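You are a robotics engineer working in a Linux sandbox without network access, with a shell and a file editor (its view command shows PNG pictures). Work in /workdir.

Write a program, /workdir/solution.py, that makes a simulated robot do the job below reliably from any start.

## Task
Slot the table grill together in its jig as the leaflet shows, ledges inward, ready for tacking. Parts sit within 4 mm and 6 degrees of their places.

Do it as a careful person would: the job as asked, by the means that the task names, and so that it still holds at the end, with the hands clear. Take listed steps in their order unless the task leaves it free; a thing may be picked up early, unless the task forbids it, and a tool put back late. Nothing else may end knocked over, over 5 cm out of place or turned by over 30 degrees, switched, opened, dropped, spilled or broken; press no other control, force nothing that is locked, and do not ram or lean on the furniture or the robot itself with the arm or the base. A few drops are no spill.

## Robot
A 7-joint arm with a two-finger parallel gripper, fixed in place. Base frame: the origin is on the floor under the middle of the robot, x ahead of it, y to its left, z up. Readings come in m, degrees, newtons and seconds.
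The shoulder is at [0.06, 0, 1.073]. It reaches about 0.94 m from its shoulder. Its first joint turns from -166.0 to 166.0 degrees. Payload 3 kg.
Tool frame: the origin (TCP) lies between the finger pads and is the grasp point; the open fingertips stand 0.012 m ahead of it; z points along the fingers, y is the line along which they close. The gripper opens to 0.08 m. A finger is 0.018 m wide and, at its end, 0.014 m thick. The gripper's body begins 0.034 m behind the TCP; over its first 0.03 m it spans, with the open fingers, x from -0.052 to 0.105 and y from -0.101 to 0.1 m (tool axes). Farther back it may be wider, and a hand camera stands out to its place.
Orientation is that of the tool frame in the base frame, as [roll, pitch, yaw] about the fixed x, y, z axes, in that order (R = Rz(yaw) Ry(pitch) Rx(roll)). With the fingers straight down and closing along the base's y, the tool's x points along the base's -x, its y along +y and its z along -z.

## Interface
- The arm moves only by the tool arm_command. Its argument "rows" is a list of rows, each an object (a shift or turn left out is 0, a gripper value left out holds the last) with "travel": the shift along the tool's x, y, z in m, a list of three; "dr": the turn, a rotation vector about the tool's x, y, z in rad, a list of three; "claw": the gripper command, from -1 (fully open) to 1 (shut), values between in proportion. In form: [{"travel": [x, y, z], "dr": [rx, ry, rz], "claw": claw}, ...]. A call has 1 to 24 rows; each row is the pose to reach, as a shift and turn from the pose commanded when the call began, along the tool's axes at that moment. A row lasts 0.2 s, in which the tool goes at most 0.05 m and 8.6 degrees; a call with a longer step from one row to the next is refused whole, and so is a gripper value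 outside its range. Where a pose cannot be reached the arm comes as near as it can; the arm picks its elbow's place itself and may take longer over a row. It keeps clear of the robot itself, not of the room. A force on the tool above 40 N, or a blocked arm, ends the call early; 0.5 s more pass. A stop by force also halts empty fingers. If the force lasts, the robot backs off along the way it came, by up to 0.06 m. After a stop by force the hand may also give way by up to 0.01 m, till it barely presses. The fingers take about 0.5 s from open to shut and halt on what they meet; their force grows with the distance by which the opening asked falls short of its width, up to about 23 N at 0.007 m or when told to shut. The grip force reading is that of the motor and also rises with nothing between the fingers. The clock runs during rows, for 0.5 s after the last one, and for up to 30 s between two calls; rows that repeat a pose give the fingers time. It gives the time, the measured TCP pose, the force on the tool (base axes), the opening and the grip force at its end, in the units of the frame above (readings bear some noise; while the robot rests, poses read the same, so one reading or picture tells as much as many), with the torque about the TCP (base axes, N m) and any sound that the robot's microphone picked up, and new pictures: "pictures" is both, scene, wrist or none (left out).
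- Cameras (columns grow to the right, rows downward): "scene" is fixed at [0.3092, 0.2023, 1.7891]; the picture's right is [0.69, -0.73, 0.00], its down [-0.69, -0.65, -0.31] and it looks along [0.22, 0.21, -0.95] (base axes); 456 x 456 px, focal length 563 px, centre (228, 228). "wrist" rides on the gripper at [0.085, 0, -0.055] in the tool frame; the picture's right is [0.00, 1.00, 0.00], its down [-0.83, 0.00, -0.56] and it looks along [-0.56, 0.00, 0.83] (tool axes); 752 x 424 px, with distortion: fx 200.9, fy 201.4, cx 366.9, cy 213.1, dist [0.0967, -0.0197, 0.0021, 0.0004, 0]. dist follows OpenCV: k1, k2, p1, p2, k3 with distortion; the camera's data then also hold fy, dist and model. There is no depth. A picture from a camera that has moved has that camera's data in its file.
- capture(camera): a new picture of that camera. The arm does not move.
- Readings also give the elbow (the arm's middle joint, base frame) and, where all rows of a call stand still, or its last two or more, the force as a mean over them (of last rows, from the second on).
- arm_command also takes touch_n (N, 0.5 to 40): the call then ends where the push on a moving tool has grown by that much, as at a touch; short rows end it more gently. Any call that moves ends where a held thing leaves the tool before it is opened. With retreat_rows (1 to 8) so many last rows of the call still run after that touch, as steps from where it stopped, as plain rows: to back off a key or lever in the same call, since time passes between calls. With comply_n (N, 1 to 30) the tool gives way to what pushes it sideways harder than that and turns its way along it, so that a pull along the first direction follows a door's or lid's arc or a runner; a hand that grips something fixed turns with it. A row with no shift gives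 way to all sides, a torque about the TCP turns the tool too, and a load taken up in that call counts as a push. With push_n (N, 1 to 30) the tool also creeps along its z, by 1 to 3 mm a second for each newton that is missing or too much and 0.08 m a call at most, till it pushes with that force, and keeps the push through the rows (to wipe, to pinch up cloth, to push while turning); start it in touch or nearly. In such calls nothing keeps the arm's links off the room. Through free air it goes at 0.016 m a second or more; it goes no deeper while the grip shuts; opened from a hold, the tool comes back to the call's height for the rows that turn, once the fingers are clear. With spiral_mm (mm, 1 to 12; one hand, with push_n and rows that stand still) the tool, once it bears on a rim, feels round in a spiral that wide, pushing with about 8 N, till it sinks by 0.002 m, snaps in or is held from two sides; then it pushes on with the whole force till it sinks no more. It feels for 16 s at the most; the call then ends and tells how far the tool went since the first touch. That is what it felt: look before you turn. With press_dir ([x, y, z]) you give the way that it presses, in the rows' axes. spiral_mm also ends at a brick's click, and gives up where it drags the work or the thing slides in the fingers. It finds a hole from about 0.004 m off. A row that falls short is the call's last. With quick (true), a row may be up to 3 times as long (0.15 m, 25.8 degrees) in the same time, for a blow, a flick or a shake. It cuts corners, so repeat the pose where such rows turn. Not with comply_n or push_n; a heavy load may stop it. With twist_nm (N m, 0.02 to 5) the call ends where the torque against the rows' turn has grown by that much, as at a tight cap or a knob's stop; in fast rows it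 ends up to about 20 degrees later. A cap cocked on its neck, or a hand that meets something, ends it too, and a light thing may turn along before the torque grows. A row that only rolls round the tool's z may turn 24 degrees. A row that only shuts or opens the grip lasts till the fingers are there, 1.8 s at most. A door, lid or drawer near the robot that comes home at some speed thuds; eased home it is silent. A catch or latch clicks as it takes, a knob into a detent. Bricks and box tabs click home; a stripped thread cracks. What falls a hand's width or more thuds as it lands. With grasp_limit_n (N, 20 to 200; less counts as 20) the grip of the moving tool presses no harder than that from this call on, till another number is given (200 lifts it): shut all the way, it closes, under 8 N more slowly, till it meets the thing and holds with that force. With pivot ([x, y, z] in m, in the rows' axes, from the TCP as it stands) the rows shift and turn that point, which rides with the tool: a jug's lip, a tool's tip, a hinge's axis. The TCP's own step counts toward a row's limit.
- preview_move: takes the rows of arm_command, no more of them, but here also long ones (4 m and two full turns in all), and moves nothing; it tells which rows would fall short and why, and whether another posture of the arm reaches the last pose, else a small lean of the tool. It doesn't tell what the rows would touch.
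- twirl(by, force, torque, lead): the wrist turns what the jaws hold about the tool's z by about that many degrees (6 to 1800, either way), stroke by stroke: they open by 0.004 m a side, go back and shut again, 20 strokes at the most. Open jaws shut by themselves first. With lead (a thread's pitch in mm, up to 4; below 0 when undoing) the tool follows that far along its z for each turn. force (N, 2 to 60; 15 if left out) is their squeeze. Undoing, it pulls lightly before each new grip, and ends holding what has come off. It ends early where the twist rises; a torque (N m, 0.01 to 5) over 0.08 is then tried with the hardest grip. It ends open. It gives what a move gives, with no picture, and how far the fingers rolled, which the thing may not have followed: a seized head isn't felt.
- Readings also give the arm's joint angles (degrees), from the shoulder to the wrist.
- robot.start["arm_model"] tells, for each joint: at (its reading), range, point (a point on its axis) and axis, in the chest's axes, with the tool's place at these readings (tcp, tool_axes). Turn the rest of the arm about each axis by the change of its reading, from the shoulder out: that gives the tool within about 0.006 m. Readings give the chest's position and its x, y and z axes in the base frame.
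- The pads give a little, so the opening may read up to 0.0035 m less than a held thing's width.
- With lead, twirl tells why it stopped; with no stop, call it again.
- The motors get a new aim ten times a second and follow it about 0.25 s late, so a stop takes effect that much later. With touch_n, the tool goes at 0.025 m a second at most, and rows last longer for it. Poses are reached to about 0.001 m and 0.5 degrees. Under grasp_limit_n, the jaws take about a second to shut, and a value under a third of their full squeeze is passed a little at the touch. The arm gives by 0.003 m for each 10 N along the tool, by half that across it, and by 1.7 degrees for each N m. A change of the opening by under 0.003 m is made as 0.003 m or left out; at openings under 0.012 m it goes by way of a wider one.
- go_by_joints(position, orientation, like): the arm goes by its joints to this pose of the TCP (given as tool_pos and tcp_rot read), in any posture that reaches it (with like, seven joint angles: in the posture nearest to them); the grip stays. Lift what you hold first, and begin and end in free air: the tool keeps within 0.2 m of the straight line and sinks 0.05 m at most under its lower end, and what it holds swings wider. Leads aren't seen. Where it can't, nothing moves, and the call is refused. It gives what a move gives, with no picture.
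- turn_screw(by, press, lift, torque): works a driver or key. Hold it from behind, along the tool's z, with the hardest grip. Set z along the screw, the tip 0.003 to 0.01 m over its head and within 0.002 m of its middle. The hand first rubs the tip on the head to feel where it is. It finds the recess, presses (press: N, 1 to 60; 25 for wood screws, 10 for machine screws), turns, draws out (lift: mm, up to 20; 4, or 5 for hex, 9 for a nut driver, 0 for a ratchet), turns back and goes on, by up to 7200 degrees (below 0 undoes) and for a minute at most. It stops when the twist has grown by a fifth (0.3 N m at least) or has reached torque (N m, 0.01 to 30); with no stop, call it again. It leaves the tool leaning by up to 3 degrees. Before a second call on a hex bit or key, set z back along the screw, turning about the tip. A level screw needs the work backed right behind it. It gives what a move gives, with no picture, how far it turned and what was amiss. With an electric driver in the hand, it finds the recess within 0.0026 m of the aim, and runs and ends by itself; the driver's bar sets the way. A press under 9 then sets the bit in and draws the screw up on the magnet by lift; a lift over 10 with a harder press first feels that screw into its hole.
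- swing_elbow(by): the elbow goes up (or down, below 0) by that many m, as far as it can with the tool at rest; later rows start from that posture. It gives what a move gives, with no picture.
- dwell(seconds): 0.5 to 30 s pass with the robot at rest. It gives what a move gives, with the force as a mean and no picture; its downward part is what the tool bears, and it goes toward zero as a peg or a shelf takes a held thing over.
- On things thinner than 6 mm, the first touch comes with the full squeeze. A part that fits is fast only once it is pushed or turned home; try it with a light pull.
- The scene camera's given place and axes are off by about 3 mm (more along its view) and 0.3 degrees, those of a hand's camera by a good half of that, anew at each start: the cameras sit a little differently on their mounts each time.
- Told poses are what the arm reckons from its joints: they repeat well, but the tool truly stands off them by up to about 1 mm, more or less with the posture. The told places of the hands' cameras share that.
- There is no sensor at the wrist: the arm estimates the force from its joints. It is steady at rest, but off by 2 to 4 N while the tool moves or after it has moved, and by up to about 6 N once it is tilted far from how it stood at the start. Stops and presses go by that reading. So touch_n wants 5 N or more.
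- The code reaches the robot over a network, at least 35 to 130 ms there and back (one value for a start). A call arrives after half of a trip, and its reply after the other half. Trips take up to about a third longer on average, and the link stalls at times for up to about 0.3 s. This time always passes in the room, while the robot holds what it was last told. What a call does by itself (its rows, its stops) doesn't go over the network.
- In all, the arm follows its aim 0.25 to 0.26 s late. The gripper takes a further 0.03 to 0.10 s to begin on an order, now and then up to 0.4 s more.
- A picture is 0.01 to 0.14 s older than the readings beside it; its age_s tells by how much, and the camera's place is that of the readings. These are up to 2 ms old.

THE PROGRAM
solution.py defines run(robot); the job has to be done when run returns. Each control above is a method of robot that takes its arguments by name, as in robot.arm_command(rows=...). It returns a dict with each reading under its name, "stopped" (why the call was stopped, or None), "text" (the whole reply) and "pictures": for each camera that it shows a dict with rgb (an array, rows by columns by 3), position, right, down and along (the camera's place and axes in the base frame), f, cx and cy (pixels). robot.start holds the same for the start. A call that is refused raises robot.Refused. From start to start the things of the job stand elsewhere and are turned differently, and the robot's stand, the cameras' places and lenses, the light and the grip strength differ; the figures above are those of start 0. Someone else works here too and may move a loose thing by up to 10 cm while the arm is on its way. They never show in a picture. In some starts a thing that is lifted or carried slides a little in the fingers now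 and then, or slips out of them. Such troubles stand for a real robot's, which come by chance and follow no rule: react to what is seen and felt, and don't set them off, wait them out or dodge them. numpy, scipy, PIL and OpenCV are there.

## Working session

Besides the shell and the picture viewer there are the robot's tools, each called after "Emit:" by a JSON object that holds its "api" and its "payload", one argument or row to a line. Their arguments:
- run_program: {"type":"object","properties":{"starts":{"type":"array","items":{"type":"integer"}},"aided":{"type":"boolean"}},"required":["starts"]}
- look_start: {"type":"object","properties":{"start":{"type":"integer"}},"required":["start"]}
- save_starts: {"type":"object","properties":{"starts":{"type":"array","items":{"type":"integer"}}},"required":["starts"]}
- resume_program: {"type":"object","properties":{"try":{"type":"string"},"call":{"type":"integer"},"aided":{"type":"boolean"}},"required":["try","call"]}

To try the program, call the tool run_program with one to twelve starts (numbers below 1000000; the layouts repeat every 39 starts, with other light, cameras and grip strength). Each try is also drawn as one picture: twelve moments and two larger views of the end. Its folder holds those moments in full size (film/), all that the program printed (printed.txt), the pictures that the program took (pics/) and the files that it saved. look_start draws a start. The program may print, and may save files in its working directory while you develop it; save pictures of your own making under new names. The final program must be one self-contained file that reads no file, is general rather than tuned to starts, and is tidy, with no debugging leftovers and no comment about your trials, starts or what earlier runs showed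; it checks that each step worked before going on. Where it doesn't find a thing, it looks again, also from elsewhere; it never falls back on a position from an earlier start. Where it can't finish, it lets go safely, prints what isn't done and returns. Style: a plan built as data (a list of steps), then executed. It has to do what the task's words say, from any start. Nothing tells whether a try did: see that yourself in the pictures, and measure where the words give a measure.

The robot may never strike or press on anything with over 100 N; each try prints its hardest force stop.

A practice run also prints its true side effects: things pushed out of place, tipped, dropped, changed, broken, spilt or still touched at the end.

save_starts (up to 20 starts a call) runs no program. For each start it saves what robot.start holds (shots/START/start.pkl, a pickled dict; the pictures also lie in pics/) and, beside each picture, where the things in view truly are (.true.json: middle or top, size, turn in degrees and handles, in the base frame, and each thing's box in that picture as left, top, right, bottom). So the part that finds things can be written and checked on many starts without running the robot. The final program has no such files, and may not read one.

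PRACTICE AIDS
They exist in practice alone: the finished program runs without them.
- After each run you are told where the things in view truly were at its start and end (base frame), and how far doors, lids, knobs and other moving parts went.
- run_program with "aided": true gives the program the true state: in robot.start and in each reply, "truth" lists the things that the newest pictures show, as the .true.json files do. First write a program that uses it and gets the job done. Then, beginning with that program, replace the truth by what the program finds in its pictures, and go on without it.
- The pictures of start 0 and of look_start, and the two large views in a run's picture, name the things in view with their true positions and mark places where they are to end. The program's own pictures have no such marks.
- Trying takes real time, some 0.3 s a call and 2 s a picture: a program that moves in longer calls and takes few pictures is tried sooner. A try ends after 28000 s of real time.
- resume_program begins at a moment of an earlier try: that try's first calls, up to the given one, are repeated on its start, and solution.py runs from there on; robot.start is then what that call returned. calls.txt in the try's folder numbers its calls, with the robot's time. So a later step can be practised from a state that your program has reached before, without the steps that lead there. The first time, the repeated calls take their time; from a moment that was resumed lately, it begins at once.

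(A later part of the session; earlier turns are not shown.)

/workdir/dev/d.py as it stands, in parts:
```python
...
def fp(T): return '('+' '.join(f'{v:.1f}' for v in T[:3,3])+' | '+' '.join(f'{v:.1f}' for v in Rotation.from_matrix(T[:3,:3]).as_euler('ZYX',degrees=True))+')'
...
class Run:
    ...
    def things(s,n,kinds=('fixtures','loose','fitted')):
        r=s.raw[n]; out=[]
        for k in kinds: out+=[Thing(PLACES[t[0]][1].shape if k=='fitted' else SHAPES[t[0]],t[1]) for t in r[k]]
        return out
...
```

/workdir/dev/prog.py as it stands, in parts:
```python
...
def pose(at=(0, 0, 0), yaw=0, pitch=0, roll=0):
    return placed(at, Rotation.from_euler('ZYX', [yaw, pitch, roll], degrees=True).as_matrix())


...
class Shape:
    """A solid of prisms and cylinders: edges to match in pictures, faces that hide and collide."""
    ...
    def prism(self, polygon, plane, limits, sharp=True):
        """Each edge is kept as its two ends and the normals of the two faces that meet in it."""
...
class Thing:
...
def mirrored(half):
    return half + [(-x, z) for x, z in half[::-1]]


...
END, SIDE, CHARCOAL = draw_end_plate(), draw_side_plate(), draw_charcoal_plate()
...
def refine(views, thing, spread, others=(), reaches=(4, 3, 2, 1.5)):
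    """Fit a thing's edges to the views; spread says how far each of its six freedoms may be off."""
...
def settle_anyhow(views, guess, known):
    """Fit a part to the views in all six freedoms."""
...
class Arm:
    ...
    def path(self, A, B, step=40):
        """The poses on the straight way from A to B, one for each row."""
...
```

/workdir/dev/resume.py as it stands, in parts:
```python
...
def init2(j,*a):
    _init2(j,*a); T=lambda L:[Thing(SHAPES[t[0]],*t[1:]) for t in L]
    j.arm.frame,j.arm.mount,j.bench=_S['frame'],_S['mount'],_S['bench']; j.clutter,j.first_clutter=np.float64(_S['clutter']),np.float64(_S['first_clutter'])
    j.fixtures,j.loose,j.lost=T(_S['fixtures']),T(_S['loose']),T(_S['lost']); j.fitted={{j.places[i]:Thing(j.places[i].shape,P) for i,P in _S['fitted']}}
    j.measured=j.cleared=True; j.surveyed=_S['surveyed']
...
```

```bash
cd /workdir/dev; grep -n "def draw_charcoal_plate" -A12 ../src/10_geometry.py; grep -n "^class Shape" -A52 ../src/10_geometry.py; grep -n "def refine" -A28 ../src/20_views.py;  grep -n "def match" -A22 ../src/20_views.py
```

```text
239:def draw_charcoal_plate():
240-    shape = Shape().box((-76.3, 76.3), (-56.3, 56.3), (0, 3))
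241-    for x, y in itertools.product(span(59.1, 19.7), (-39.6, -19.8, 19.8, 39.6)):
242-        shape.ring((x, y), -4.2, 'xy', 3)
243-    return shape.prism(mirrored([(28, 3), (23, 28)]), 'xz', (-2, 2))
244-
245-
246-def draw_rod():
247-    shape = Shape().cylinder((0, 0), 5, 'yz', (-75, 75))
248-    return shape.ring((0, 0), 4.6, 'yz', -75, -1).ring((0, 0), 4.6, 'yz', 75)
249-
250-
251-def draw_handle():
102:class Shape:
103-    """A solid of prisms and cylinders: edges to match in pictures, faces that hide and collide."""
104-
105-    def __init__(self, creases=False):
106-        self.edges, self.faces, self.cylinders, self.creases = [], [], [], creases
107-
108-    def prism(self, polygon, plane, limits, sharp=True):
109-        """Each edge is kept as its two ends and the normals of the two faces that meet in it."""
110-        polygon = np.array(polygon, float)
111-        if cv2.contourArea(polygon.astype(np.float32), True) < 0:
112-            polygon = polygon[::-1]
113-        low, high = (lifted(polygon, plane, level) for level in sorted(limits))
114-        walls = lifted(unit(polygon - np.roll(polygon, 1, 0))[:, ::-1] * (1, -1), plane, 0)
115-        top = unit(high[0] - low[0])
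116-        for i in range(len(polygon)):
117-            self.faces += [(low[i - 1], low[i], high[i]), (low[i - 1], high[i], high[i - 1])]
118-            if sharp:
119-                self.edges += [(low[i - 1], low[i], walls[i], -top), (high[i - 1], high[i], walls[i], top),
120-                               (low[i - 1], high[i - 1], walls[i - 1], walls[i])]
121-        for corners in triangulate(polygon):
122-            self.faces += [low[corners], high[corners]]
123-        return self
124-
125-    def box(self, x, y, z, sharp=True):
126-        return self.prism([(x[0], y[0]), (x[1], y[0]), (x[1], y[1]), (x[0], y[1])], 'xy', z, sharp)
127-
128-    def ring(self, centre, radius, plane, level, facing=1):
129-        """A round edge on a face that looks along the plane's axis (facing 1) or against it (-1)."""
130-        turn = np.linspace(0, 2 * np.pi, 13)
131-        spokes = np.c_[np.cos(turn), np.sin(turn)]
132-        points, walls = lifted(centre + 1.02 * abs(radius) * spokes, plane, level), lifted(spokes, plane, 0)
133-        top = lifted([(0, 0)], plane, facing)[0]
134-        self.edges += [(points[i], points[i + 1], (walls[i] + walls[i + 1]) * radius, top) for i in range(12)]
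135-        return self
136-
137-    def cylinder(self, centre, radius, plane, limits):
138-        turn = np.arange(12) * np.pi / 6
139-        self.prism(centre + 0.97 * radius * np.c_[np.cos(turn), np.sin(turn)], plane, limits, False)
140-        self.cylinders.append((*(lifted([centre], plane, level)[0] for level in limits), radius))
141-        return self
142-
143-    @cached_property
144-    def edge_table(self):
145-        return np.array(self.edges)
146-
147-    def lines(self, eye):
148-        """The outlines as they are seen from the eye, and the creases if they show on this shape."""
149-        edges = self.edge_table
150-        facing = (np.sum((eye - edges[:, :1]) * edges[:, 2:], 2) > 0).sum(1)
151-        lines = list(edges[(facing == 1) | (facing == 2) & self.creases, :2])
152-        for a, b, radius in self.cylinders:
153-            axis = unit(b - a)
154-            away = eye - a - (eye - a) @ axis * axis
145:def refine(views, thing, spread, others=(), reaches=(4, 3, 2, 1.5)):
146-    """Fit a thing's edges to the views; spread says how far each of its six freedoms may be off."""
147-    stiffness = 1 / np.square(spread, dtype=float)
148-    T, weights = thing.pose, []
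149-    for reach in reaches:
150-        normal, pull, weights = np.diag(stiffness), -stiffness * offset(thing.pose, T), [np.zeros(10)]
151-        for view in views:
152-            points, directions = view.outline(Thing(thing.shape, T), others)
153-            if len(points):
154-                way, weight, slope = view.match(points, directions, reach)
155-                rows = screw(points, slope, T)
156-                normal, pull = normal + rows.T @ (rows * weight[:, None]), pull + rows.T @ (weight * way)
157-                weights.append(weight)
158-        T = T @ nudge(np.linalg.solve(normal, pull))
159-    return Thing(thing.shape, T, np.concatenate(weights).mean())
160-
161-
162-def search(views, thing, steps, others=(), keep=2, pivot=(0, 0, 0)):
163-    """The few distinct steps about a pivot in the thing that lay its edges best on those of the views."""
164-    turns = Rotation.from_rotvec(np.radians(steps[:, 3:])).as_matrix().transpose(0, 2, 1)
165-    frame, total = thing.pose @ pose(pivot), np.zeros(len(steps))
166-    for view in views:
167-        points, directions = view.outline(thing, others)
168-        some = np.random.default_rng(0).permutation(len(points))[:160]
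169-        local = apply(inv(frame), np.stack([points[some], points[some] + 0.1 * directions[some]]))
170-        for part in np.array_split(np.arange(len(steps)), len(steps) // 1000 + 1):
171-            pixels, inside = view.project(apply(frame, local[:, None] @ turns[part] + steps[part, None, :3]))
172-            run = pixels[1] - pixels[0]
173-            way = np.round(np.arctan2(run[..., 1], run[..., 0]) * 8 / np.pi).astype(int) % 8
106:    def match(self, points, directions, reach):
107-        """For edge points: the way to the picture's edge, its weight, and the pixels per mm moved."""
108-        pixels = self.project(points)[0]
109-        along = unit(self.project(points + 0.1 * directions)[0] - pixels)
110-        across = along[:, ::-1] * (-1, 1)
111-        slope = np.sum((self.project(points[:, None] + 0.01 * np.eye(3))[0] - pixels[:, None])
112-                       * across[:, None], -1) / 0.01
113-        steps = span(np.ceil(reach) + 2, 0.5)
114-        line = pixels[:, None] + steps[:, None] * across[:, None]
115-        profile = sum(cv2.remap(self.colour, (line + k * along[:, None]).astype(np.float32), None, cv2.INTER_CUBIC)
116-                      for k in (-1, 0, 1)) / 3
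117-        change = norm(profile[:, 2:] - profile[:, :-2], axis=2) * 4.6 / np.sqrt(profile.mean((1, 2)) + 10)[:, None]
118-        before, here, after = change[:, :-2], change[:, 1:-1], change[:, 2:]
119-        strength = np.where((here >= before) & (here > after) & (here > 4), here, 0)
120-        way = steps[2:-2] + 0.25 * (before - after) / np.minimum(before - 2 * here + after, -1e-6) * (strength > 0)
121-        best = np.argmax(np.minimum(strength, 40) * np.exp(-0.5 * (way / (0.6 * reach)) ** 2), 1)[:, None]
122-        way, strength = np.take_along_axis(way, best, 1)[:, 0], np.take_along_axis(strength, best, 1)[:, 0]
123-        weight = np.minimum(strength / 12, 1) * (abs(way) < reach) / (1 + (way / (0.4 * reach)) ** 2)
124-        return way, weight, slope
125-
126-    @cached_property
127-    def edges(self):
128-        """For eight directions, how clearly an edge runs that way near each pixel."""
```

```bash
cd /workdir/dev; cat > b_.py <<'EOF'
from d import *
TABS=[Shape(c).prism(mirrored([(28, 3), (23, 28)]), 'xz', (-2, 2)) for c in (True,False)]
def sc(views,T): return [round(refine(views,Thing(t,T),[.3]*6,reaches=(1.5,)).score,2) for t in TABS]
for name in [os.path.basename(p) for p in sorted(glob.glob('/workdir/runs/02[679]_*'))]:
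    r=Run(name); n=0; k=0
    while n<len(r.raw)-1 and k<4:
        if r.raw[n]['stack'][-1]=='locate' and 'fit' in r.raw[n]['stack'] and len(r.raw[n]['fitted'])==4:
            th=[x for x in r.things(n) if x.shape is CHARCOAL]
            if th:
                views=r.views([n,n+1]); t=settle_anyhow(views,th[0],[x for x in r.things(n) if x.shape is not CHARCOAL]); T=t.pose; U=T@pose((0,0,3),roll=180)
                if T[2,2]<0: T,U=U,T
                if t.score>.3: print(name,n,fp(T),round(t.score,2),sc(views,T),[x['tilt'] for x in r.raw[n]['truth'] if x['name']=='charcoal plate']); k+=1
            n+=2
        else: n+=1
EOF
python b_.py 2>&1 | sed 's/np.float64//g'
```

```text
026_start32 39 (97.2 -244.0 0.9 | 90.6 -0.5 -0.2) 0.6 [(0.38), (0.32)] [0]
026_start33 43 (76.0 -226.2 0.3 | 106.9 -0.1 -0.1) 0.69 [(0.48), (0.38)] [0]
026_start34 36 (95.0 -232.0 0.5 | 110.3 -0.3 0.1) 0.66 [(0.39), (0.3)] [0]
026_start40 42 (68.8 -264.2 0.9 | 162.3 -0.5 0.2) 0.65 [(0.41), (0.31)] [0]
026_start41 40 (30.4 -280.3 0.5 | 90.5 -0.4 -0.0) 0.53 [(0.36), (0.24)] [0]
026_start42 37 (86.5 -247.4 0.4 | 87.8 -0.3 -0.1) 0.56 [(0.36), (0.24)] [0]
026_start49 60 (62.1 -229.6 0.4 | 99.6 -0.3 0.0) 0.73 [(0.56), (0.52)] [0]
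026_start54 39 (72.1 -255.0 0.4 | 107.7 -0.3 -0.0) 0.48 [(0.33), (0.18)] [0]
026_start54 57 (71.1 -245.9 0.4 | 105.5 -0.3 -0.0) 0.48 [(0.35), (0.21)] [0]
026_start55 40 (95.6 -192.7 0.6 | 6.0 -0.4 -0.0) 0.71 [(0.57), (0.49)] [0]
027_start56 36 (76.1 -246.8 0.7 | 85.6 -0.5 -0.0) 0.51 [(0.33), (0.21)] [0]
027_start56 54 (52.6 -178.5 5.8 | 87.0 -4.1 0.3) 0.42 [(0.37), (0.25)] [3]
027_start56 57 (40.6 -219.7 0.7 | 90.3 -0.5 -0.0) 0.52 [(0.38), (0.28)] [0]
027_start57 37 (45.2 -227.7 0.6 | 70.3 -0.4 -0.0) 0.61 [(0.4), (0.29)] [0]
027_start57 55 (20.0 -175.5 12.0 | -75.3 3.9 7.0) 0.44 [(0.36), (0.31)] [8]
027_start58 38 (83.0 -252.9 0.5 | -0.8 -0.3 -0.2) 0.75 [(0.52), (0.42)] [0]
027_start59 41 (101.7 -234.8 0.7 | 176.5 0.3 -0.3) 0.65 [(0.53), (0.44)] [0]
027_start60 41 (46.1 -228.1 0.5 | 174.7 0.3 -0.0) 0.61 [(0.51), (0.42)] [0]
027_start65 36 (81.6 -276.6 0.5 | 75.8 -0.3 0.1) 0.67 [(0.46), (0.33)] [0]
029_start101 41 (96.8 -276.2 0.4 | 85.2 -0.2 -0.2) 0.64 [(0.34), (0.22)] [0]
029_start62 41 (95.9 -276.5 0.5 | 85.1 -0.3 -0.0) 0.71 [(0.51), (0.41)] [0]
029_start62 59 (19.8 -55.0 113.0 | -90.4 0.2 -0.3) 0.57 [(0.26), (0.24)] [0]
029_start95 39 (77.1 -246.6 0.7 | 85.6 -0.4 -0.1) 0.75 [(0.53), (0.44)] [0]
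029_start98 39 (101.5 -235.0 0.5 | 176.6 0.3 0.0) 0.71 [(0.58), (0.48)] [0]
029_start98 57 (9.2 -26.5 113.1 | 90.1 -0.2 -0.9) 0.6 [(0.21), (0.17)] [0]
029_start98 73 (106.5 -198.7 26.2 | 7.6 0.0 0.1) 0.82 [(0.0), (0.0)] [180]
029_start98 87 (106.5 -198.8 26.2 | 7.6 -0.0 -0.0) 0.8 [(0.0), (0.0)] [180]
029_start99 41 (45.5 -228.2 0.6 | 174.6 0.3 0.2) 0.73 [(0.53), (0.45)] [0]
029_start99 59 (43.2 -179.9 5.1 | 78.3 -3.4 0.5) 0.54 [(0.53), (0.45)] [3]
029_start99 62 (60.3 -220.5 0.7 | 0.1 -0.5 -0.1) 0.71 [(0.5), (0.39)] [0]
```

```bash
cd /workdir; wc -l src/*; cat src/35_volume.py
```

```text
   285 src/10_geometry.py
   226 src/20_views.py
   364 src/30_find.py
   207 src/35_volume.py
   195 src/40_arm.py
   275 src/50_grasps.py
   687 src/60_job.py
  2239 total
VOXEL = 5


def hemisphere(count):
    """Directions spread evenly over the upper half of a sphere."""
    height, turn = (np.arange(count) + 0.5) / count, np.arange(count) * np.pi * (3 - np.sqrt(5))
    return np.c_[np.sqrt(1 - height ** 2) * np.cos(turn), np.sqrt(1 - height ** 2) * np.sin(turn), height]


def attitudes(count, spins):
    """Rotations that point the z axis in so many ways and turn about it by these angles."""
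    ups = np.vstack([hemisphere(count // 2), -hemisphere(count // 2)])
    angles = [(heading(up), np.degrees(np.arccos(up[2])), spin) for up in ups for spin in spins]
    return Rotation.from_euler('ZYZ', angles, degrees=True).as_matrix()


def thinned(points, spacing):
    """Indices of points that keep this far apart."""
    tree, free, kept = cKDTree(points), np.ones(len(points), bool), []
    for index in range(len(points)):
        if free[index]:
            kept.append(index)
            free[tree.query_ball_point(points[index], spacing)] = False
    return kept


WAYS = hemisphere(48)
BARE, RED = len(WAYS), len(WAYS) + 1
PAIRS = np.triu_indices(3)


@cache
def probes(shape):
    """Points of a shape, the way its edge runs at each, the layer to ask where there is none, and weights."""
    lines = [*shape.edge_table[:, :2], *(cylinder[:2] for cylinder in shape.cylinders)]
    lines = sorted((line for line in lines if norm(line[1] - line[0]) > 7), key=lambda line: -norm(line[1] - line[0]))
    marks = np.array([np.r_[a + share * (b - a), unit(b - a)] for a, b in lines
                      for share in np.linspace(0, 1, 2 * int(norm(b - a) / 10) + 3)[1::2]])
    marks = marks[thinned(np.c_[marks[:, :3], 9 * abs(marks[:, 3:])], 7)]
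    groups = [(marks[:, :3], -1, 1)]
    if shape not in (PLATE_RACK, ROD_RACK):
        groups.append((shape.cloud[::-1][thinned(shape.cloud[::-1], 12 if shape in (ROD, HANDLE) else 22)], BARE, -0.2))
    if shape is HANDLE:
        groups.append((lattice([44], span(30, 10), [11])[:, :3], RED, 0.2))
    points = np.vstack([group[0] for group in groups])
    ways = np.vstack([marks[:, 3:], np.zeros((len(points) - len(marks), 3))])
    layers, weights = np.array([(layer, weight / len(group)) for group, layer, weight in groups for _ in group]).T
    return points, ways, layers.astype(int), weights.astype(np.float32)


def best_distinct(things, spacing, most):
    """The best of these things, leaving out each that nearly coincides with a better one."""
    things = sorted(things, key=lambda thing: -thing.score)[:1000]
    if not things:
        return []
    shape = things[0].shape
    marks = [np.r_[apply(thing.pose, shape.middle), (thing.pose[:3, :3] * shape.cloud.std(0) @ thing.pose[:3, :3].T).flat,
                   5 * thing.pose[:3, 2] * (shape is not ROD), 5 * thing.pose[:3, 1] * (shape in (END, HANDLE))]
             for thing in things]
    return [things[index] for index in thinned(np.array(marks), spacing)[:most]]


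class Volume:
    """For each cell of a box: how clearly the views show an edge that runs each way, bare wood, or red."""

    def __init__(self, views, low, high, known, clutter, bench):
        self.views, self.known, self.low = views, known, np.array(low, float)
        cells = np.stack(np.meshgrid(*map(np.arange, low, high, [VOXEL] * 3), indexing='ij'), -1).transpose(2, 0, 1, 3)
        total, weights = np.zeros((8, *cells.shape[:3]), np.float32), 1e-3
        for view in views:
            pixels, inside = view.project(cells.reshape(-1, *cells.shape[2:]))
            signs = [cv2.remap(sign, pixels.astype(np.float32), None, cv2.INTER_LINEAR)
                     for sign in self.signs(view, clutter, bench)]
            *signs, free = np.reshape(signs, (9, *cells.shape[:3]))
            weight = inside.reshape(free.shape) * free * np.minimum(200 / norm(cells - view.eye, axis=3), 1.2) ** 3
            total, weights = total + np.array(signs) * weight.astype(np.float32), weights + weight
        total /= weights + 0.2
        forms = (WAYS[:, PAIRS[0]] * WAYS[:, PAIRS[1]] * np.where(PAIRS[0] == PAIRS[1], 1, 2)).astype(np.float32)
        layers = (*(np.maximum(np.tensordot(form, total[:6], 1), 0) ** 1.5 for form in forms), *total[6:])
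        self.cells = np.array([(200 * ndimage.gaussian_filter(layer, 0.6)).astype(np.int16) for layer in layers])

    def signs(self, view, clutter, bench):
        """Pictures of the edges that nothing known accounts for, of bare wood, of red, and of the clear view."""
        smooth = cv2.GaussianBlur(16 * np.sqrt(view.colour + 8), None, 0.8)
        dx, dy = cv2.Sobel(smooth, -1, 1, 0) / 4, cv2.Sobel(smooth, -1, 0, 1) / 4
        xx, xy, yy = (cv2.GaussianBlur((a * b).sum(2), None, 0.7) for a, b in ((dx, dx), (dx, dy), (dy, dy)))
        change, turn = np.hypot(xx - yy, 2 * xy) ** 0.5, np.arctan2(2 * xy, xx - yy) / 2
        columns, rows = np.indices(turn.shape, np.float32)[::-1]
        beside = [cv2.remap(change, columns + k * np.cos(turn), rows + k * np.sin(turn), cv2.INTER_LINEAR)
                  for k in (1, -1)]
        explained = view.covered([thing for thing in self.known if thing.shape in (ROD, HANDLE)])
        explained |= (depth_in(bench, view.ground(*np.indices(turn.shape).reshape(2, -1), 0)[:, :2]) < 8).reshape(turn.shape)
        for points in (clutter, *(view.outline(thing, self.known, 2)[0] for thing in self.known)):
            pixels, inside = view.project(points)
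            for pixel in np.round(pixels[inside]).astype(int).tolist():
                cv2.circle(explained, pixel, 4 if points is clutter else 2, 1, -1)
        strength = np.clip((change - 4) / 8, 0, 1) * (change >= np.maximum(*beside)) * (1 - explained)
        normal = unit(np.cross(view.rays, np.dstack([-np.sin(turn), np.cos(turn), 0 * turn])))
        run, normal = (v @ np.float32(view.camera[:3, :3].T) for v in (unit(np.cross(normal, view.rays)), normal))
        density = np.maximum(cv2.GaussianBlur(strength, None, 2.2), 0.14)
        forms = [cv2.GaussianBlur(strength * (run[..., a] * run[..., b] - 2 * normal[..., a] * normal[..., b]), None, 2.2)
                 / density for a, b in zip(*PAIRS)]
        red = np.clip((redness(cv2.blur(view.tint, (3, 3))) - 0.1) / 0.12, 0, 1) * (1 - explained)
        return np.float32([*forms, cv2.erode(view.bare, np.ones((7, 7))), red, 1 - view.covered(())])

    def scan(self, shape, turns, heights):
        """For each rotation the places that the cells speak for most, with the lowest point between these heights."""
        points, ways, layers, weights = probes(shape)
        first, last = (np.array(heights) - self.low[2]).astype(int) // VOXEL
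        found = []
        for turn in turns:
            spots = points @ turn.T
            corner = spots.min(0) - (0, 0, first * VOXEL)
            steps = np.round((spots - corner) / VOXEL).astype(int)
            a, b, c = np.minimum(np.roll(self.cells.shape[1:], -1) - steps.max(0), (999, 999, last - first + 1))
            if min(a, b, c) < 1:
                continue
            which = np.where(layers < 0, abs(ways @ turn.T @ WAYS.T).argmax(1), layers)
            scores = sum(weight * sum(self.cells[k, z:z + c, x:x + a, y:y + b] for k, (x, y, z)
                                      in zip(which[weights == weight], steps[weights == weight]))
                         for weight in np.unique(weights))
            for _ in range(1 if len(turns) > 200 else 4):
                z, x, y = np.unravel_index(scores.argmax(), scores.shape)
                found.append(Thing(shape, placed(self.low - corner + VOXEL * np.array([x, y, z]), turn), scores.max()))
                scores[:, max(x - 3, 0):x + 4, max(y - 3, 0):y + 4] = -999
        return found

    def polish(self, thing, spread):
        """Shift and turn a thing by ever smaller random steps to where the cells speak for it most."""
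        points, ways, layers, weights = probes(thing.shape)
        T, random = thing.pose @ pose(thing.shape.middle), np.random.default_rng(0)
        for scale in (1, 0.7, 0.5, 0.3):
            steps = scale * np.minimum(spread, 4) * random.normal(size=(150, 6)) * (np.arange(150) > 0)[:, None]
            turns = Rotation.from_rotvec(np.radians(steps[:, 3:])).as_matrix().transpose(0, 2, 1)
            x, y, z = ((apply(T, (points - thing.shape.middle) @ turns + steps[:, None, :3]) - self.low) / VOXEL).T
            which = np.where(layers < 0, abs(ways @ T[:3, :3].T @ WAYS.T).argmax(1), layers)[:, None] + 0 * x
            scores = weights @ ndimage.map_coordinates(self.cells, (which, z, x, y), float, order=1)
            T = T @ nudge(steps[scores.argmax()])
        return Thing(thing.shape, T @ pose(-thing.shape.middle), scores.max())

    def guesses(self, shape, turns, heights, spread, flips, most):
        """The few distinct poses of a shape that the cells speak for most."""
        found = best_distinct(self.scan(shape, turns, heights), 15, 30)
        middle = pose(shape.middle)
        found = [self.polish(Thing(shape, thing.pose @ middle @ flip @ inv(middle)), spread)
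                 for thing in found for flip in flips]
        return best_distinct(found, 7, most)


ANYHOW = (6, 6, 6, 8, 8, 8)


def settle_anyhow(views, guess, known):
    """Fit a part to the views in all six freedoms."""
    views = nearest_views(views, guess.middle, 6)
    if guess.shape is ROD:
        return trace_rod(views, guess.pose, known)
    near = [-2.5, 0, 2.5]
    guesses = search(views, guess, lattice(*[near] * 6), known, 1, guess.shape.middle)
    thing = best_fit(views, [guess, *guesses], ANYHOW, known, reaches=(5, 4, 3, 2, 1.5))
    thing.score *= np.clip((solidity(views, thing) - 0.55) / 0.25, 0, 1)
    tilt = np.cross(thing.pose[:3, 1], (0, 0, np.sign(thing.pose[2, 1])))
    if guess.shape in PLATES and norm(tilt) < 0.04:
        thing.pose = pose(thing.middle) @ nudge(np.r_[0, 0, 0, np.degrees(tilt)]) @ pose(-thing.middle) @ thing.pose
    thing.pose = shifted(thing.pose, z=np.clip(-thing.cloud[:, 2].min(), 0, 3))
    return thing


def slit_shows(views, handle, others):
    """How clearly the views show the dark slit of a handle's hook where this pose has it; below 0 if they do not."""
    mouth = [((0, y, 0), (0, 0, -1)) for y in span(12, 3)]
    sides = [((0, 15 * side, z), (0, side, 0)) for side in (1, -1) for z in (5, 8, 11)]
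    points, normals = np.array(mouth + sides, float).transpose(1, 0, 2)
    across, total = span(6, 0.75), 0
    for view in views:
        spots = apply(handle.pose, points + normals)
        facing = np.sum(unit(view.eye - spots) * (normals @ handle.pose[:3, :3].T), 1)
        pixels, inside = view.project(apply(handle.pose, points[:, None] + np.outer(across, (1, 0, 0))))
        seen = inside.all(1) & (facing > 0.3)
        for blocker in (handle, view.fingers, *others):
            seen &= ~hidden(spots, view.eye, blocker.mesh)
        light = cv2.remap(view.colour.mean(2), pixels.astype(np.float32), None, cv2.INTER_LINEAR) + 10
        rims = np.minimum(light[:, across < -2].max(1), light[:, across > 2].max(1))
        total += np.sum(seen * facing * (np.minimum(1 - light[:, abs(across) < 2].min(1) / rims, 0.45) - 0.2))
    return total


def right_way_up(views, handle, others):
    """A handle looks nearly the same when turned over, but for its slit."""
    turned = Thing(HANDLE, handle.pose @ pose((0, 0, 24), roll=180))
    if slit_shows(views, turned, others) > slit_shows(views, handle, others):
        return settle_anyhow(views, turned, others)
    return handle


def strays(views, shape, middle, half, known, clutter, bench):
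    """Parts of this shape that lie anyhow in an area of the bench."""
    volume = Volume(views, (*np.subtract(middle, half), -2), (*np.add(middle, half), 170), known, clutter, bench)
    if shape is ROD:
        turns, flips = [pose(yaw=heading(way), pitch=-np.degrees(np.arcsin(way[2])))[:3, :3] for way in hemisphere(500)], []
    else:
        turns = attitudes(110, range(0, 360, 20)) if shape is HANDLE else attitudes(260, range(0, 360, 12))[:3900]
        flips = [pose(roll=180), pose(pitch=180), pose(yaw=180)][:3 if shape is END else 1]
    guesses = volume.guesses(shape, turns, (-2, 118), ANYHOW, [np.eye(4), *flips], 10)
    return [settle_anyhow(views, guess, known) for guess in guesses]
```

```bash
cd /workdir; cat src/50_grasps.py
```

```text
# ---------------------------------------------------------------- grasps and the room for them

FINGERTIP = 12.3
LOW_THINGS, TALL_THINGS = 29, 170
MOST_LEAN = 56
AWKWARD, REGRASP = 6, 20
BACKLASH = 5
FINGER_BOX = np.array([(-11, -67, -34), (11, 67, FINGERTIP)])
HAND_BOXES = np.array([
    [(-21, -102, -75), (21, 102, -34)], [(-28, -102, -125), (28, 102, -75)],
    [(-55, -18, -82), (0, 18, -44)], [(72, -14, -84), (109, 14, -49)], [(0, -6, -102), (85, 6, -70)],
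    [(-46, -92, -165), (46, 46, -110)], [(-60, -60, -300), (60, 60, -165)]], float)


def finger_boxes(opening):
    half = opening / 2
    return np.array([[(-9, -half - 14.5, -8), (9, half + 14.5, FINGERTIP)],
                     [(-10, -half - 20, -15), (10, half + 20, -8)],
                     [(-11, -half - 27, -34), (11, half + 27, -15)]])


def box_distance(points, boxes):
    return min(np.maximum(low - points, points - high).max(1).min(initial=99) for low, high in boxes)


def lowest(T, boxes):
    return (np.minimum(boxes[:, 0] * T[2, :3], boxes[:, 1] * T[2, :3]).sum(1) + T[2, 3]).min()


def most_torque(opening):
    """The torque that the pads hold about their closing line; more on the edges of a plate than on its faces."""
    return 190 if opening > 60 else 130


def way_up(T):
    """The steepest direction in which the fingers can leave what is between them."""
    return unit((0, 0, 1) - T[2, 1] * T[:3, 1])


@dataclass(eq=False)
class Grasp:
    """A tool pose in a part's frame. The pads close on a width along the site's y, at first askew to it."""
    pose: np.ndarray
    site: np.ndarray
    width: float
    opening: float
    cost: float
    shallow: bool = False
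    askew: float = 0

    def closed(self, relative):
        """The part's pose in the tool frame once the pads have closed flat on it."""
        site = relative @ self.site
        x, y = unit(site[:3, 0] * (1, 0, 1)), np.array([0, np.sign(site[1, 1]), 0])
        axes = np.c_[x, y, np.cross(x, y)]
        return placed(-axes @ (inv(site)[:3, 3] * (1, 0, 1)), axes) @ inv(self.site)

    @cached_property
    def grip(self):
        return self.closed(inv(self.pose))


def grasps(site, width, openings, shifts=(0,), pitches=(0,), rolls=(0,), depths=(None,), extra=0):
    """Grasps down along a site's z; a depth is how far the lowest finger corner goes past the site."""
    for opening, shift, pitch, roll, depth, yaw in itertools.product(openings, shifts, pitches, rolls, depths, (0, 180)):
        cost = (shift / 30) ** 2 + (pitch / 12) ** 2 + (roll / 4) ** 2 + (openings[0] - opening) / 6 + yaw / 1800
        back, past = 0, FINGERTIP
        if depth is not None:
            past = depth - 9 * abs(np.sin(np.radians(pitch))) - (opening / 2 + 14.5) * abs(np.sin(np.radians(roll)))
            back = FINGERTIP - past / np.cos(np.radians(pitch))
            bite = FINGERTIP - back + 9 * abs(np.tan(np.radians(pitch))) - width / 2 * abs(np.sin(np.radians(roll)))
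            cost += (depths[0] - depth) / 6 + max(0, 3.5 - bite) * 2 if bite > 1.2 else np.inf
        if cost < np.inf:
            yield Grasp(site @ hand((shift, 0, 0), yaw, pitch, roll) @ pose((0, 0, -back)), site, width, opening,
                        cost + extra, past < 5)


def pinches(site, most=50, aside=0):
    """Grasps of a sheet's edge, out of which the site's z points; askew, they turn the sheet as they close."""
    for bite, pitch, askew, yaw in itertools.product((20, 13, 8), span(30, 15), (*span(50, 10), 35, -35, 45, -45), (0, 180)):
        turn = np.radians(abs(askew))
        opening = max(16, bite * np.tan(turn) + 4 / np.cos(turn) + 4)
        edge = (0, np.sign(askew) * (4 - opening / 2) * min(abs(askew) / 30, 1), FINGERTIP - bite)
        slipping = (askew / 40) ** 4 * (2 + (20 - bite) ** 2 / 15 + abs(aside) / 20)
        if abs(askew) <= most:
            yield Grasp(site @ hand((0, 0, 0), yaw, pitch, askew) @ inv(pose(edge)), site, 3, opening,
                        AWKWARD + (20 - bite) / 4 + (pitch / 20) ** 2 + slipping, askew=abs(askew))


def plate_grasps(site, edges, across):
    """The usual grasp, pinches at edges (x, z, turn), and grasps from edge to edge (x, low z, high z)."""
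    yield from grasps(site, 3, (16, 12))
    for (x, z, turn), side in itertools.product(edges, (1, -1)):
        yield from pinches(pose((side * x, 0, z), pitch=side * turn), 30 if turn else 50, x) if x or side > 0 else ()
    for (x, low, high), roll in itertools.product(across, (90, -90)):
        site, width = pose((x, 0, (low + high) / 2), roll=roll) @ pose((0, 0, 1.5)), high - low
        yield from grasps(site, width, (80, width + 8), (0,), span(30, 10), (0,), (7.5, 4.4, 2), AWKWARD + abs(x) / 14)
        for lean in (5, -5, 10, -10):
            yield from grasps(site, width, (80,), (0,), span(20, 10), (lean,), 1.6 * abs(lean) + np.array([6, 4, 2]),
                              AWKWARD + abs(x) / 14 - lean ** 2 / 25)


def charcoal_grasps():
    yield from grasps(pose((0, 0, 30)), 4, (22, 14), span(12, 12), span(30, 10), span(20, 4))
    for turn, half in ((0, 56.3), (90, 76.3), (180, 56.3), (270, 76.3)):
        yield from pinches(pose((0, 0, 1.5), turn, roll=90) @ pose((0, 0, half)))


def handle_grasps():
    """By the bars from either side, by the roller's ends, and across the roller."""
    for roll in (0, 180):
        yield from grasps(pose((19.5, 0, 12), roll=roll) @ pose((0, 0, 2.5)), 25, (40, 32), (0,), span(20, 10), span(8, 4))
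    for turn in range(0, 360, 10):
        yield from grasps(pose((44, 0, 11), pitch=turn), 70, (80,), depths=(12, 8, 4), extra=AWKWARD)
    for y, closing, turn in itertools.product((-24, 0, 24), (0, 90), range(0, 360, 15)):
        site = pose((44, y, 11), pitch=closing) @ pose(yaw=90, pitch=turn)
        yield from grasps(site, 22, (32,), depths=(12, 8), extra=AWKWARD + 2)


@dataclass(eq=False)
class Rest:
    """A way to lie: the pose, the regrasps still needed from it, and from how far off a part topples into it."""
    pose: np.ndarray
    regrasps: int
    slack: float


@dataclass(eq=False)
class Kind:
    """What the hand needs to know of a part: entry is the height over its place at which it meets its guides."""
    name: str
    shape: Shape
    weight: float
    entry: float
    slide: float
    turns: tuple
    rests: list
    grasps: list

    def __post_init__(self):
        self.grasps = list(self.grasps)
        self.costs = np.array([grasp.cost for grasp in self.grasps])
        self.poses = np.array([grasp.pose for grasp in self.grasps])

    def ranked(self, T):
        """The grasps of a part at the pose T with their costs, the best first, as far as they come from above."""
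        lean = np.degrees(np.arccos(np.clip(-self.poses[:, :3, 2] @ T[2, :3], -1, 1)))
        torque = self.weight * np.cross(self.shape.middle - self.poses[:, :3, 3], T[2, :3])
        torque = abs(np.sum(torque * self.poses[:, :3, 1], 1))
        costs = self.costs + (np.maximum(lean - 25, 0) / 12) ** 2 + np.maximum(torque - 70, 0) / 15
        return ((costs[i], self.grasps[i]) for i in np.argsort(costs)
                if lean[i] < MOST_LEAN and torque[i] < most_torque(self.grasps[i].opening))

    def letting_go(self, rest, grip, opening):
        """The pose from which a part so held settles into this rest, with the hand clear of the bench; or None."""
        lean, resting = np.degrees(lean_and_yaw(rest.pose @ inv(grip))[0]), apply(rest.pose, self.shape.cloud)
        for less in np.arange(0, rest.slack + 1, 5):
            P = nudge(np.r_[0, 0, 0, -less * unit(lean)]) @ rest.pose
            points = apply(P, self.shape.cloud)
            foot = points[:, 2] < points[:, 2].min() + 1
            P = shifted(P, *(resting - points)[foot, :2].mean(0), resting[:, 2].min() - points[:, 2].min())
            T = P @ inv(grip)
            fall = max(0, 0.5 - lowest(T, finger_boxes(opening)), 4 - lowest(T, HAND_BOXES))
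            torque = self.weight * np.cross(apply(grip, self.shape.middle), T[2, :3])[1]
            if norm(lean) - less < MOST_LEAN - 4 and fall < 6 and abs(torque) < most_torque(opening):
                return shifted(P, z=fall)
        return None

    @cache
    def regrasps(self, grasp):
        """How many more grasps it takes after this one; infinite where the hand runs into the part itself."""
        points = apply(grasp.grip, self.shape.cloud)
        beside = points[abs(points[:, 1]) > grasp.width / 2 + 1]
        if (box_distance(beside, finger_boxes(grasp.opening)) < 0.5
                or box_distance(np.vstack([points, apply(inv(grasp.pose), self.shape.cloud)]), HAND_BOXES) < 1.5):
            return np.inf
        return next((rest.regrasps for rest in self.rests
                     if self.letting_go(rest, grasp.grip, grasp.width + 5) is not None), np.inf)


SHELF_HEIGHT = 70


def plate_rests(middle):
    """Upright in the rack, level on the top edges of two others, or flat on the bench."""
    level = [pose((0, -middle, 1.5), yaw, roll=roll) for yaw, roll in ((0, -90), (180, 90))]
    return [Rest(pose((0, 0, RACK_FLOOR)), 0, 0), *(Rest(shifted(T, z=SHELF_HEIGHT), 1, 0) for T in level),
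            *(Rest(T, 2, 65) for T in level)]


KINDS = {kind.shape: kind for kind in (
    Kind('end plate', END, 2.5, 14, 32, (0,), plate_rests(56), plate_grasps(
        pose((0, 0, 84)), [(0, 95, 0), (36, 105, 0), (78, 55, 90), (0, 28, 180), (58, 0, 180)], [(0, 28, 95)])),
    Kind('side plate', SIDE, 2.5, 65, 32, (0, 180), plate_rests(31), plate_grasps(
        pose((0, 0, 44)), [(14, 65, 0), (42, 65, 0), (100, 33, 90), (0, 0, 180), (40, 0, 180)],
        [(x, 0, 65) for x in range(-70, 71, 28)])),
    Kind('charcoal plate', CHARCOAL, 2.5, 60, 10, (0, 180), [Rest(np.eye(4), 0, 60)], charcoal_grasps()),
    Kind('rod', ROD, 0.9, 10, 8, (0, 180), [Rest(pose((0, 0, 5)), 0, 20)],
         grasps(np.eye(4), 9.2, (22, 16), (*span(72, 12), 66, -66), span(40, 10), span(6, 3), (11, 7, 4.4, 2.8))),
    Kind('handle', HANDLE, 0.8, 24, 10, (0,),
         [Rest(np.eye(4), 0, 30), Rest(pose((0, 0, 6), pitch=-90), 1, 15), Rest(pose((0, 0, 24), roll=180), 2, 30)],
         handle_grasps()))}


def pushes(part, way):
    """Poses of the shut fingers to move a part this way from: (cost, pose, whether they press on its top)."""
    cloud, middle = part.cloud, part.middle
    ahead, aside = (cloud - middle) @ way, (cloud - middle) @ np.cross((0, 0, 1), way)
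    rolls = part.shape is ROD and abs(part.pose[:3, 0] @ way) < 0.9
    rear = cloud[np.argmin(np.where(abs(aside) < 7, ahead + abs(aside), np.inf))]
    if part.shape is ROD and not rolls:
        rear = apply(part.pose, (-76 * np.sign(part.pose[:3, 0] @ way), 0, 0))
    tops = [max(np.flatnonzero(norm((cloud - cloud[i])[:, :2], axis=1) < 17), key=lambda k: cloud[k, 2])
            for i in thinned(cloud * (1, 1, 0), 30)]
    for turn, pitch in itertools.product(range(0, 360, 90), span(30, 10)):
        T = hand((0, 0, 0), heading(way) + turn, pitch) @ pose((0, 0, -FINGERTIP))
        tip = apply(T, lattice((-9, 9), (-14.5, 14.5), (FINGERTIP - 8, FINGERTIP))[:, :3])
        if part.shape in (ROD, HANDLE):
            at = (rear - ((tip @ way).max() + BACKLASH) * way) * (1, 1, 0)
            yield abs(pitch) / 10, shifted(T, *at[:2], max(cloud[:, 2].min(), 0) + 1.5 - tip[:, 2].min()), False
        for k in tops if not (rolls or part.shape is ROD and pitch) else ():
            cost = 1 + abs(pitch) / 10 + abs(aside[k]) / 15 + max(0, -ahead[k]) / 40
            yield cost, shifted(T, *cloud[k] - (0, 0, tip[:, 2].min())), True


class Room:
    """The free space among things and clutter."""

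    def __init__(self, things, clutter):
        self.points = np.vstack([clutter, *(thing.cloud for thing in things)])
        high = self.points[self.points[:, 2] > 10]
        self.high = high[np.unique(np.round(high / 5), axis=0, return_index=True)[1]]
        self.tree = cKDTree(self.points)

    def for_fingers(self, T, opening):
        """The clearance of the fingers, in which that under their tips counts fivefold."""
        boxes = finger_boxes(opening)
        near = apply(inv(T), self.points[self.tree.query_ball_point(T[:3, 3], opening / 2 + 48)])
        return min(box_distance(near * (1, 1, 5), boxes * (1, 1, 5)), 5 * lowest(T, boxes))

    def for_hand(self, T):
        near = (self.high - T[:3, 3]) @ T[:3, :3]
        near = near[(near[:, 2] < -10) & (abs(near[:, 0] - 25) < 110) & (abs(near[:, 1]) < 125)]
        return min(box_distance(near, HAND_BOXES), lowest(T, HAND_BOXES), 22)

    def for_points(self, points, most=40):
        return self.tree.query(points, distance_upper_bound=most)[0].min()

    def for_part(self, thing):
        return self.for_points(thing.cloud[::3])

    def lets_slide(self, thing, shift):
        """Whether a thing can slide by this shift without running into anything."""
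        cloud = thing.cloud
        level = self.points[(self.points[:, 2] > cloud[:, 2].min() + 3.5) & (self.points[:, 2] < cloud[:, 2].max() + 9), :2]
        swept = level[depth_in(footprint(np.vstack([cloud, cloud + shift])), level) > 2]
        return (depth_in(footprint(cloud), swept) > -1).all()

    def headroom(self, T, boxes, margin):
        """The height at which the tool lifts these boxes over all things here but the very tall."""
        upright = pose(T[:3, 3], heading(T[:3, 1]))
        corners = apply(inv(upright) @ T, [list(itertools.product(*box.T)) for box in boxes])
        low, high = corners.min(1), corners.max(1)
        points = self.high[(self.high[:, 2] > LOW_THINGS) & (self.high[:, 2] < TALL_THINGS)]
        flat = apply(inv(upright), points)[:, None, :2]
        under = ((flat > low[:, :2] - margin) & (flat < high[:, :2] + margin)).all(2)
        return (np.max(under * points[:, 2:], 0, initial=LOW_THINGS) - low[:, 2]).max() + margin

    def tightness(self, T, opening):
        """A cost that grows as the hand's clearances shrink; infinite where it does not fit."""
        fingers = self.for_fingers(T, opening)
        body = self.for_hand(T) if fingers > 0.8 else 0
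        return max(0, 5 - fingers) + max(0, 12 - body) / 2 if body > 1.5 else np.inf
```

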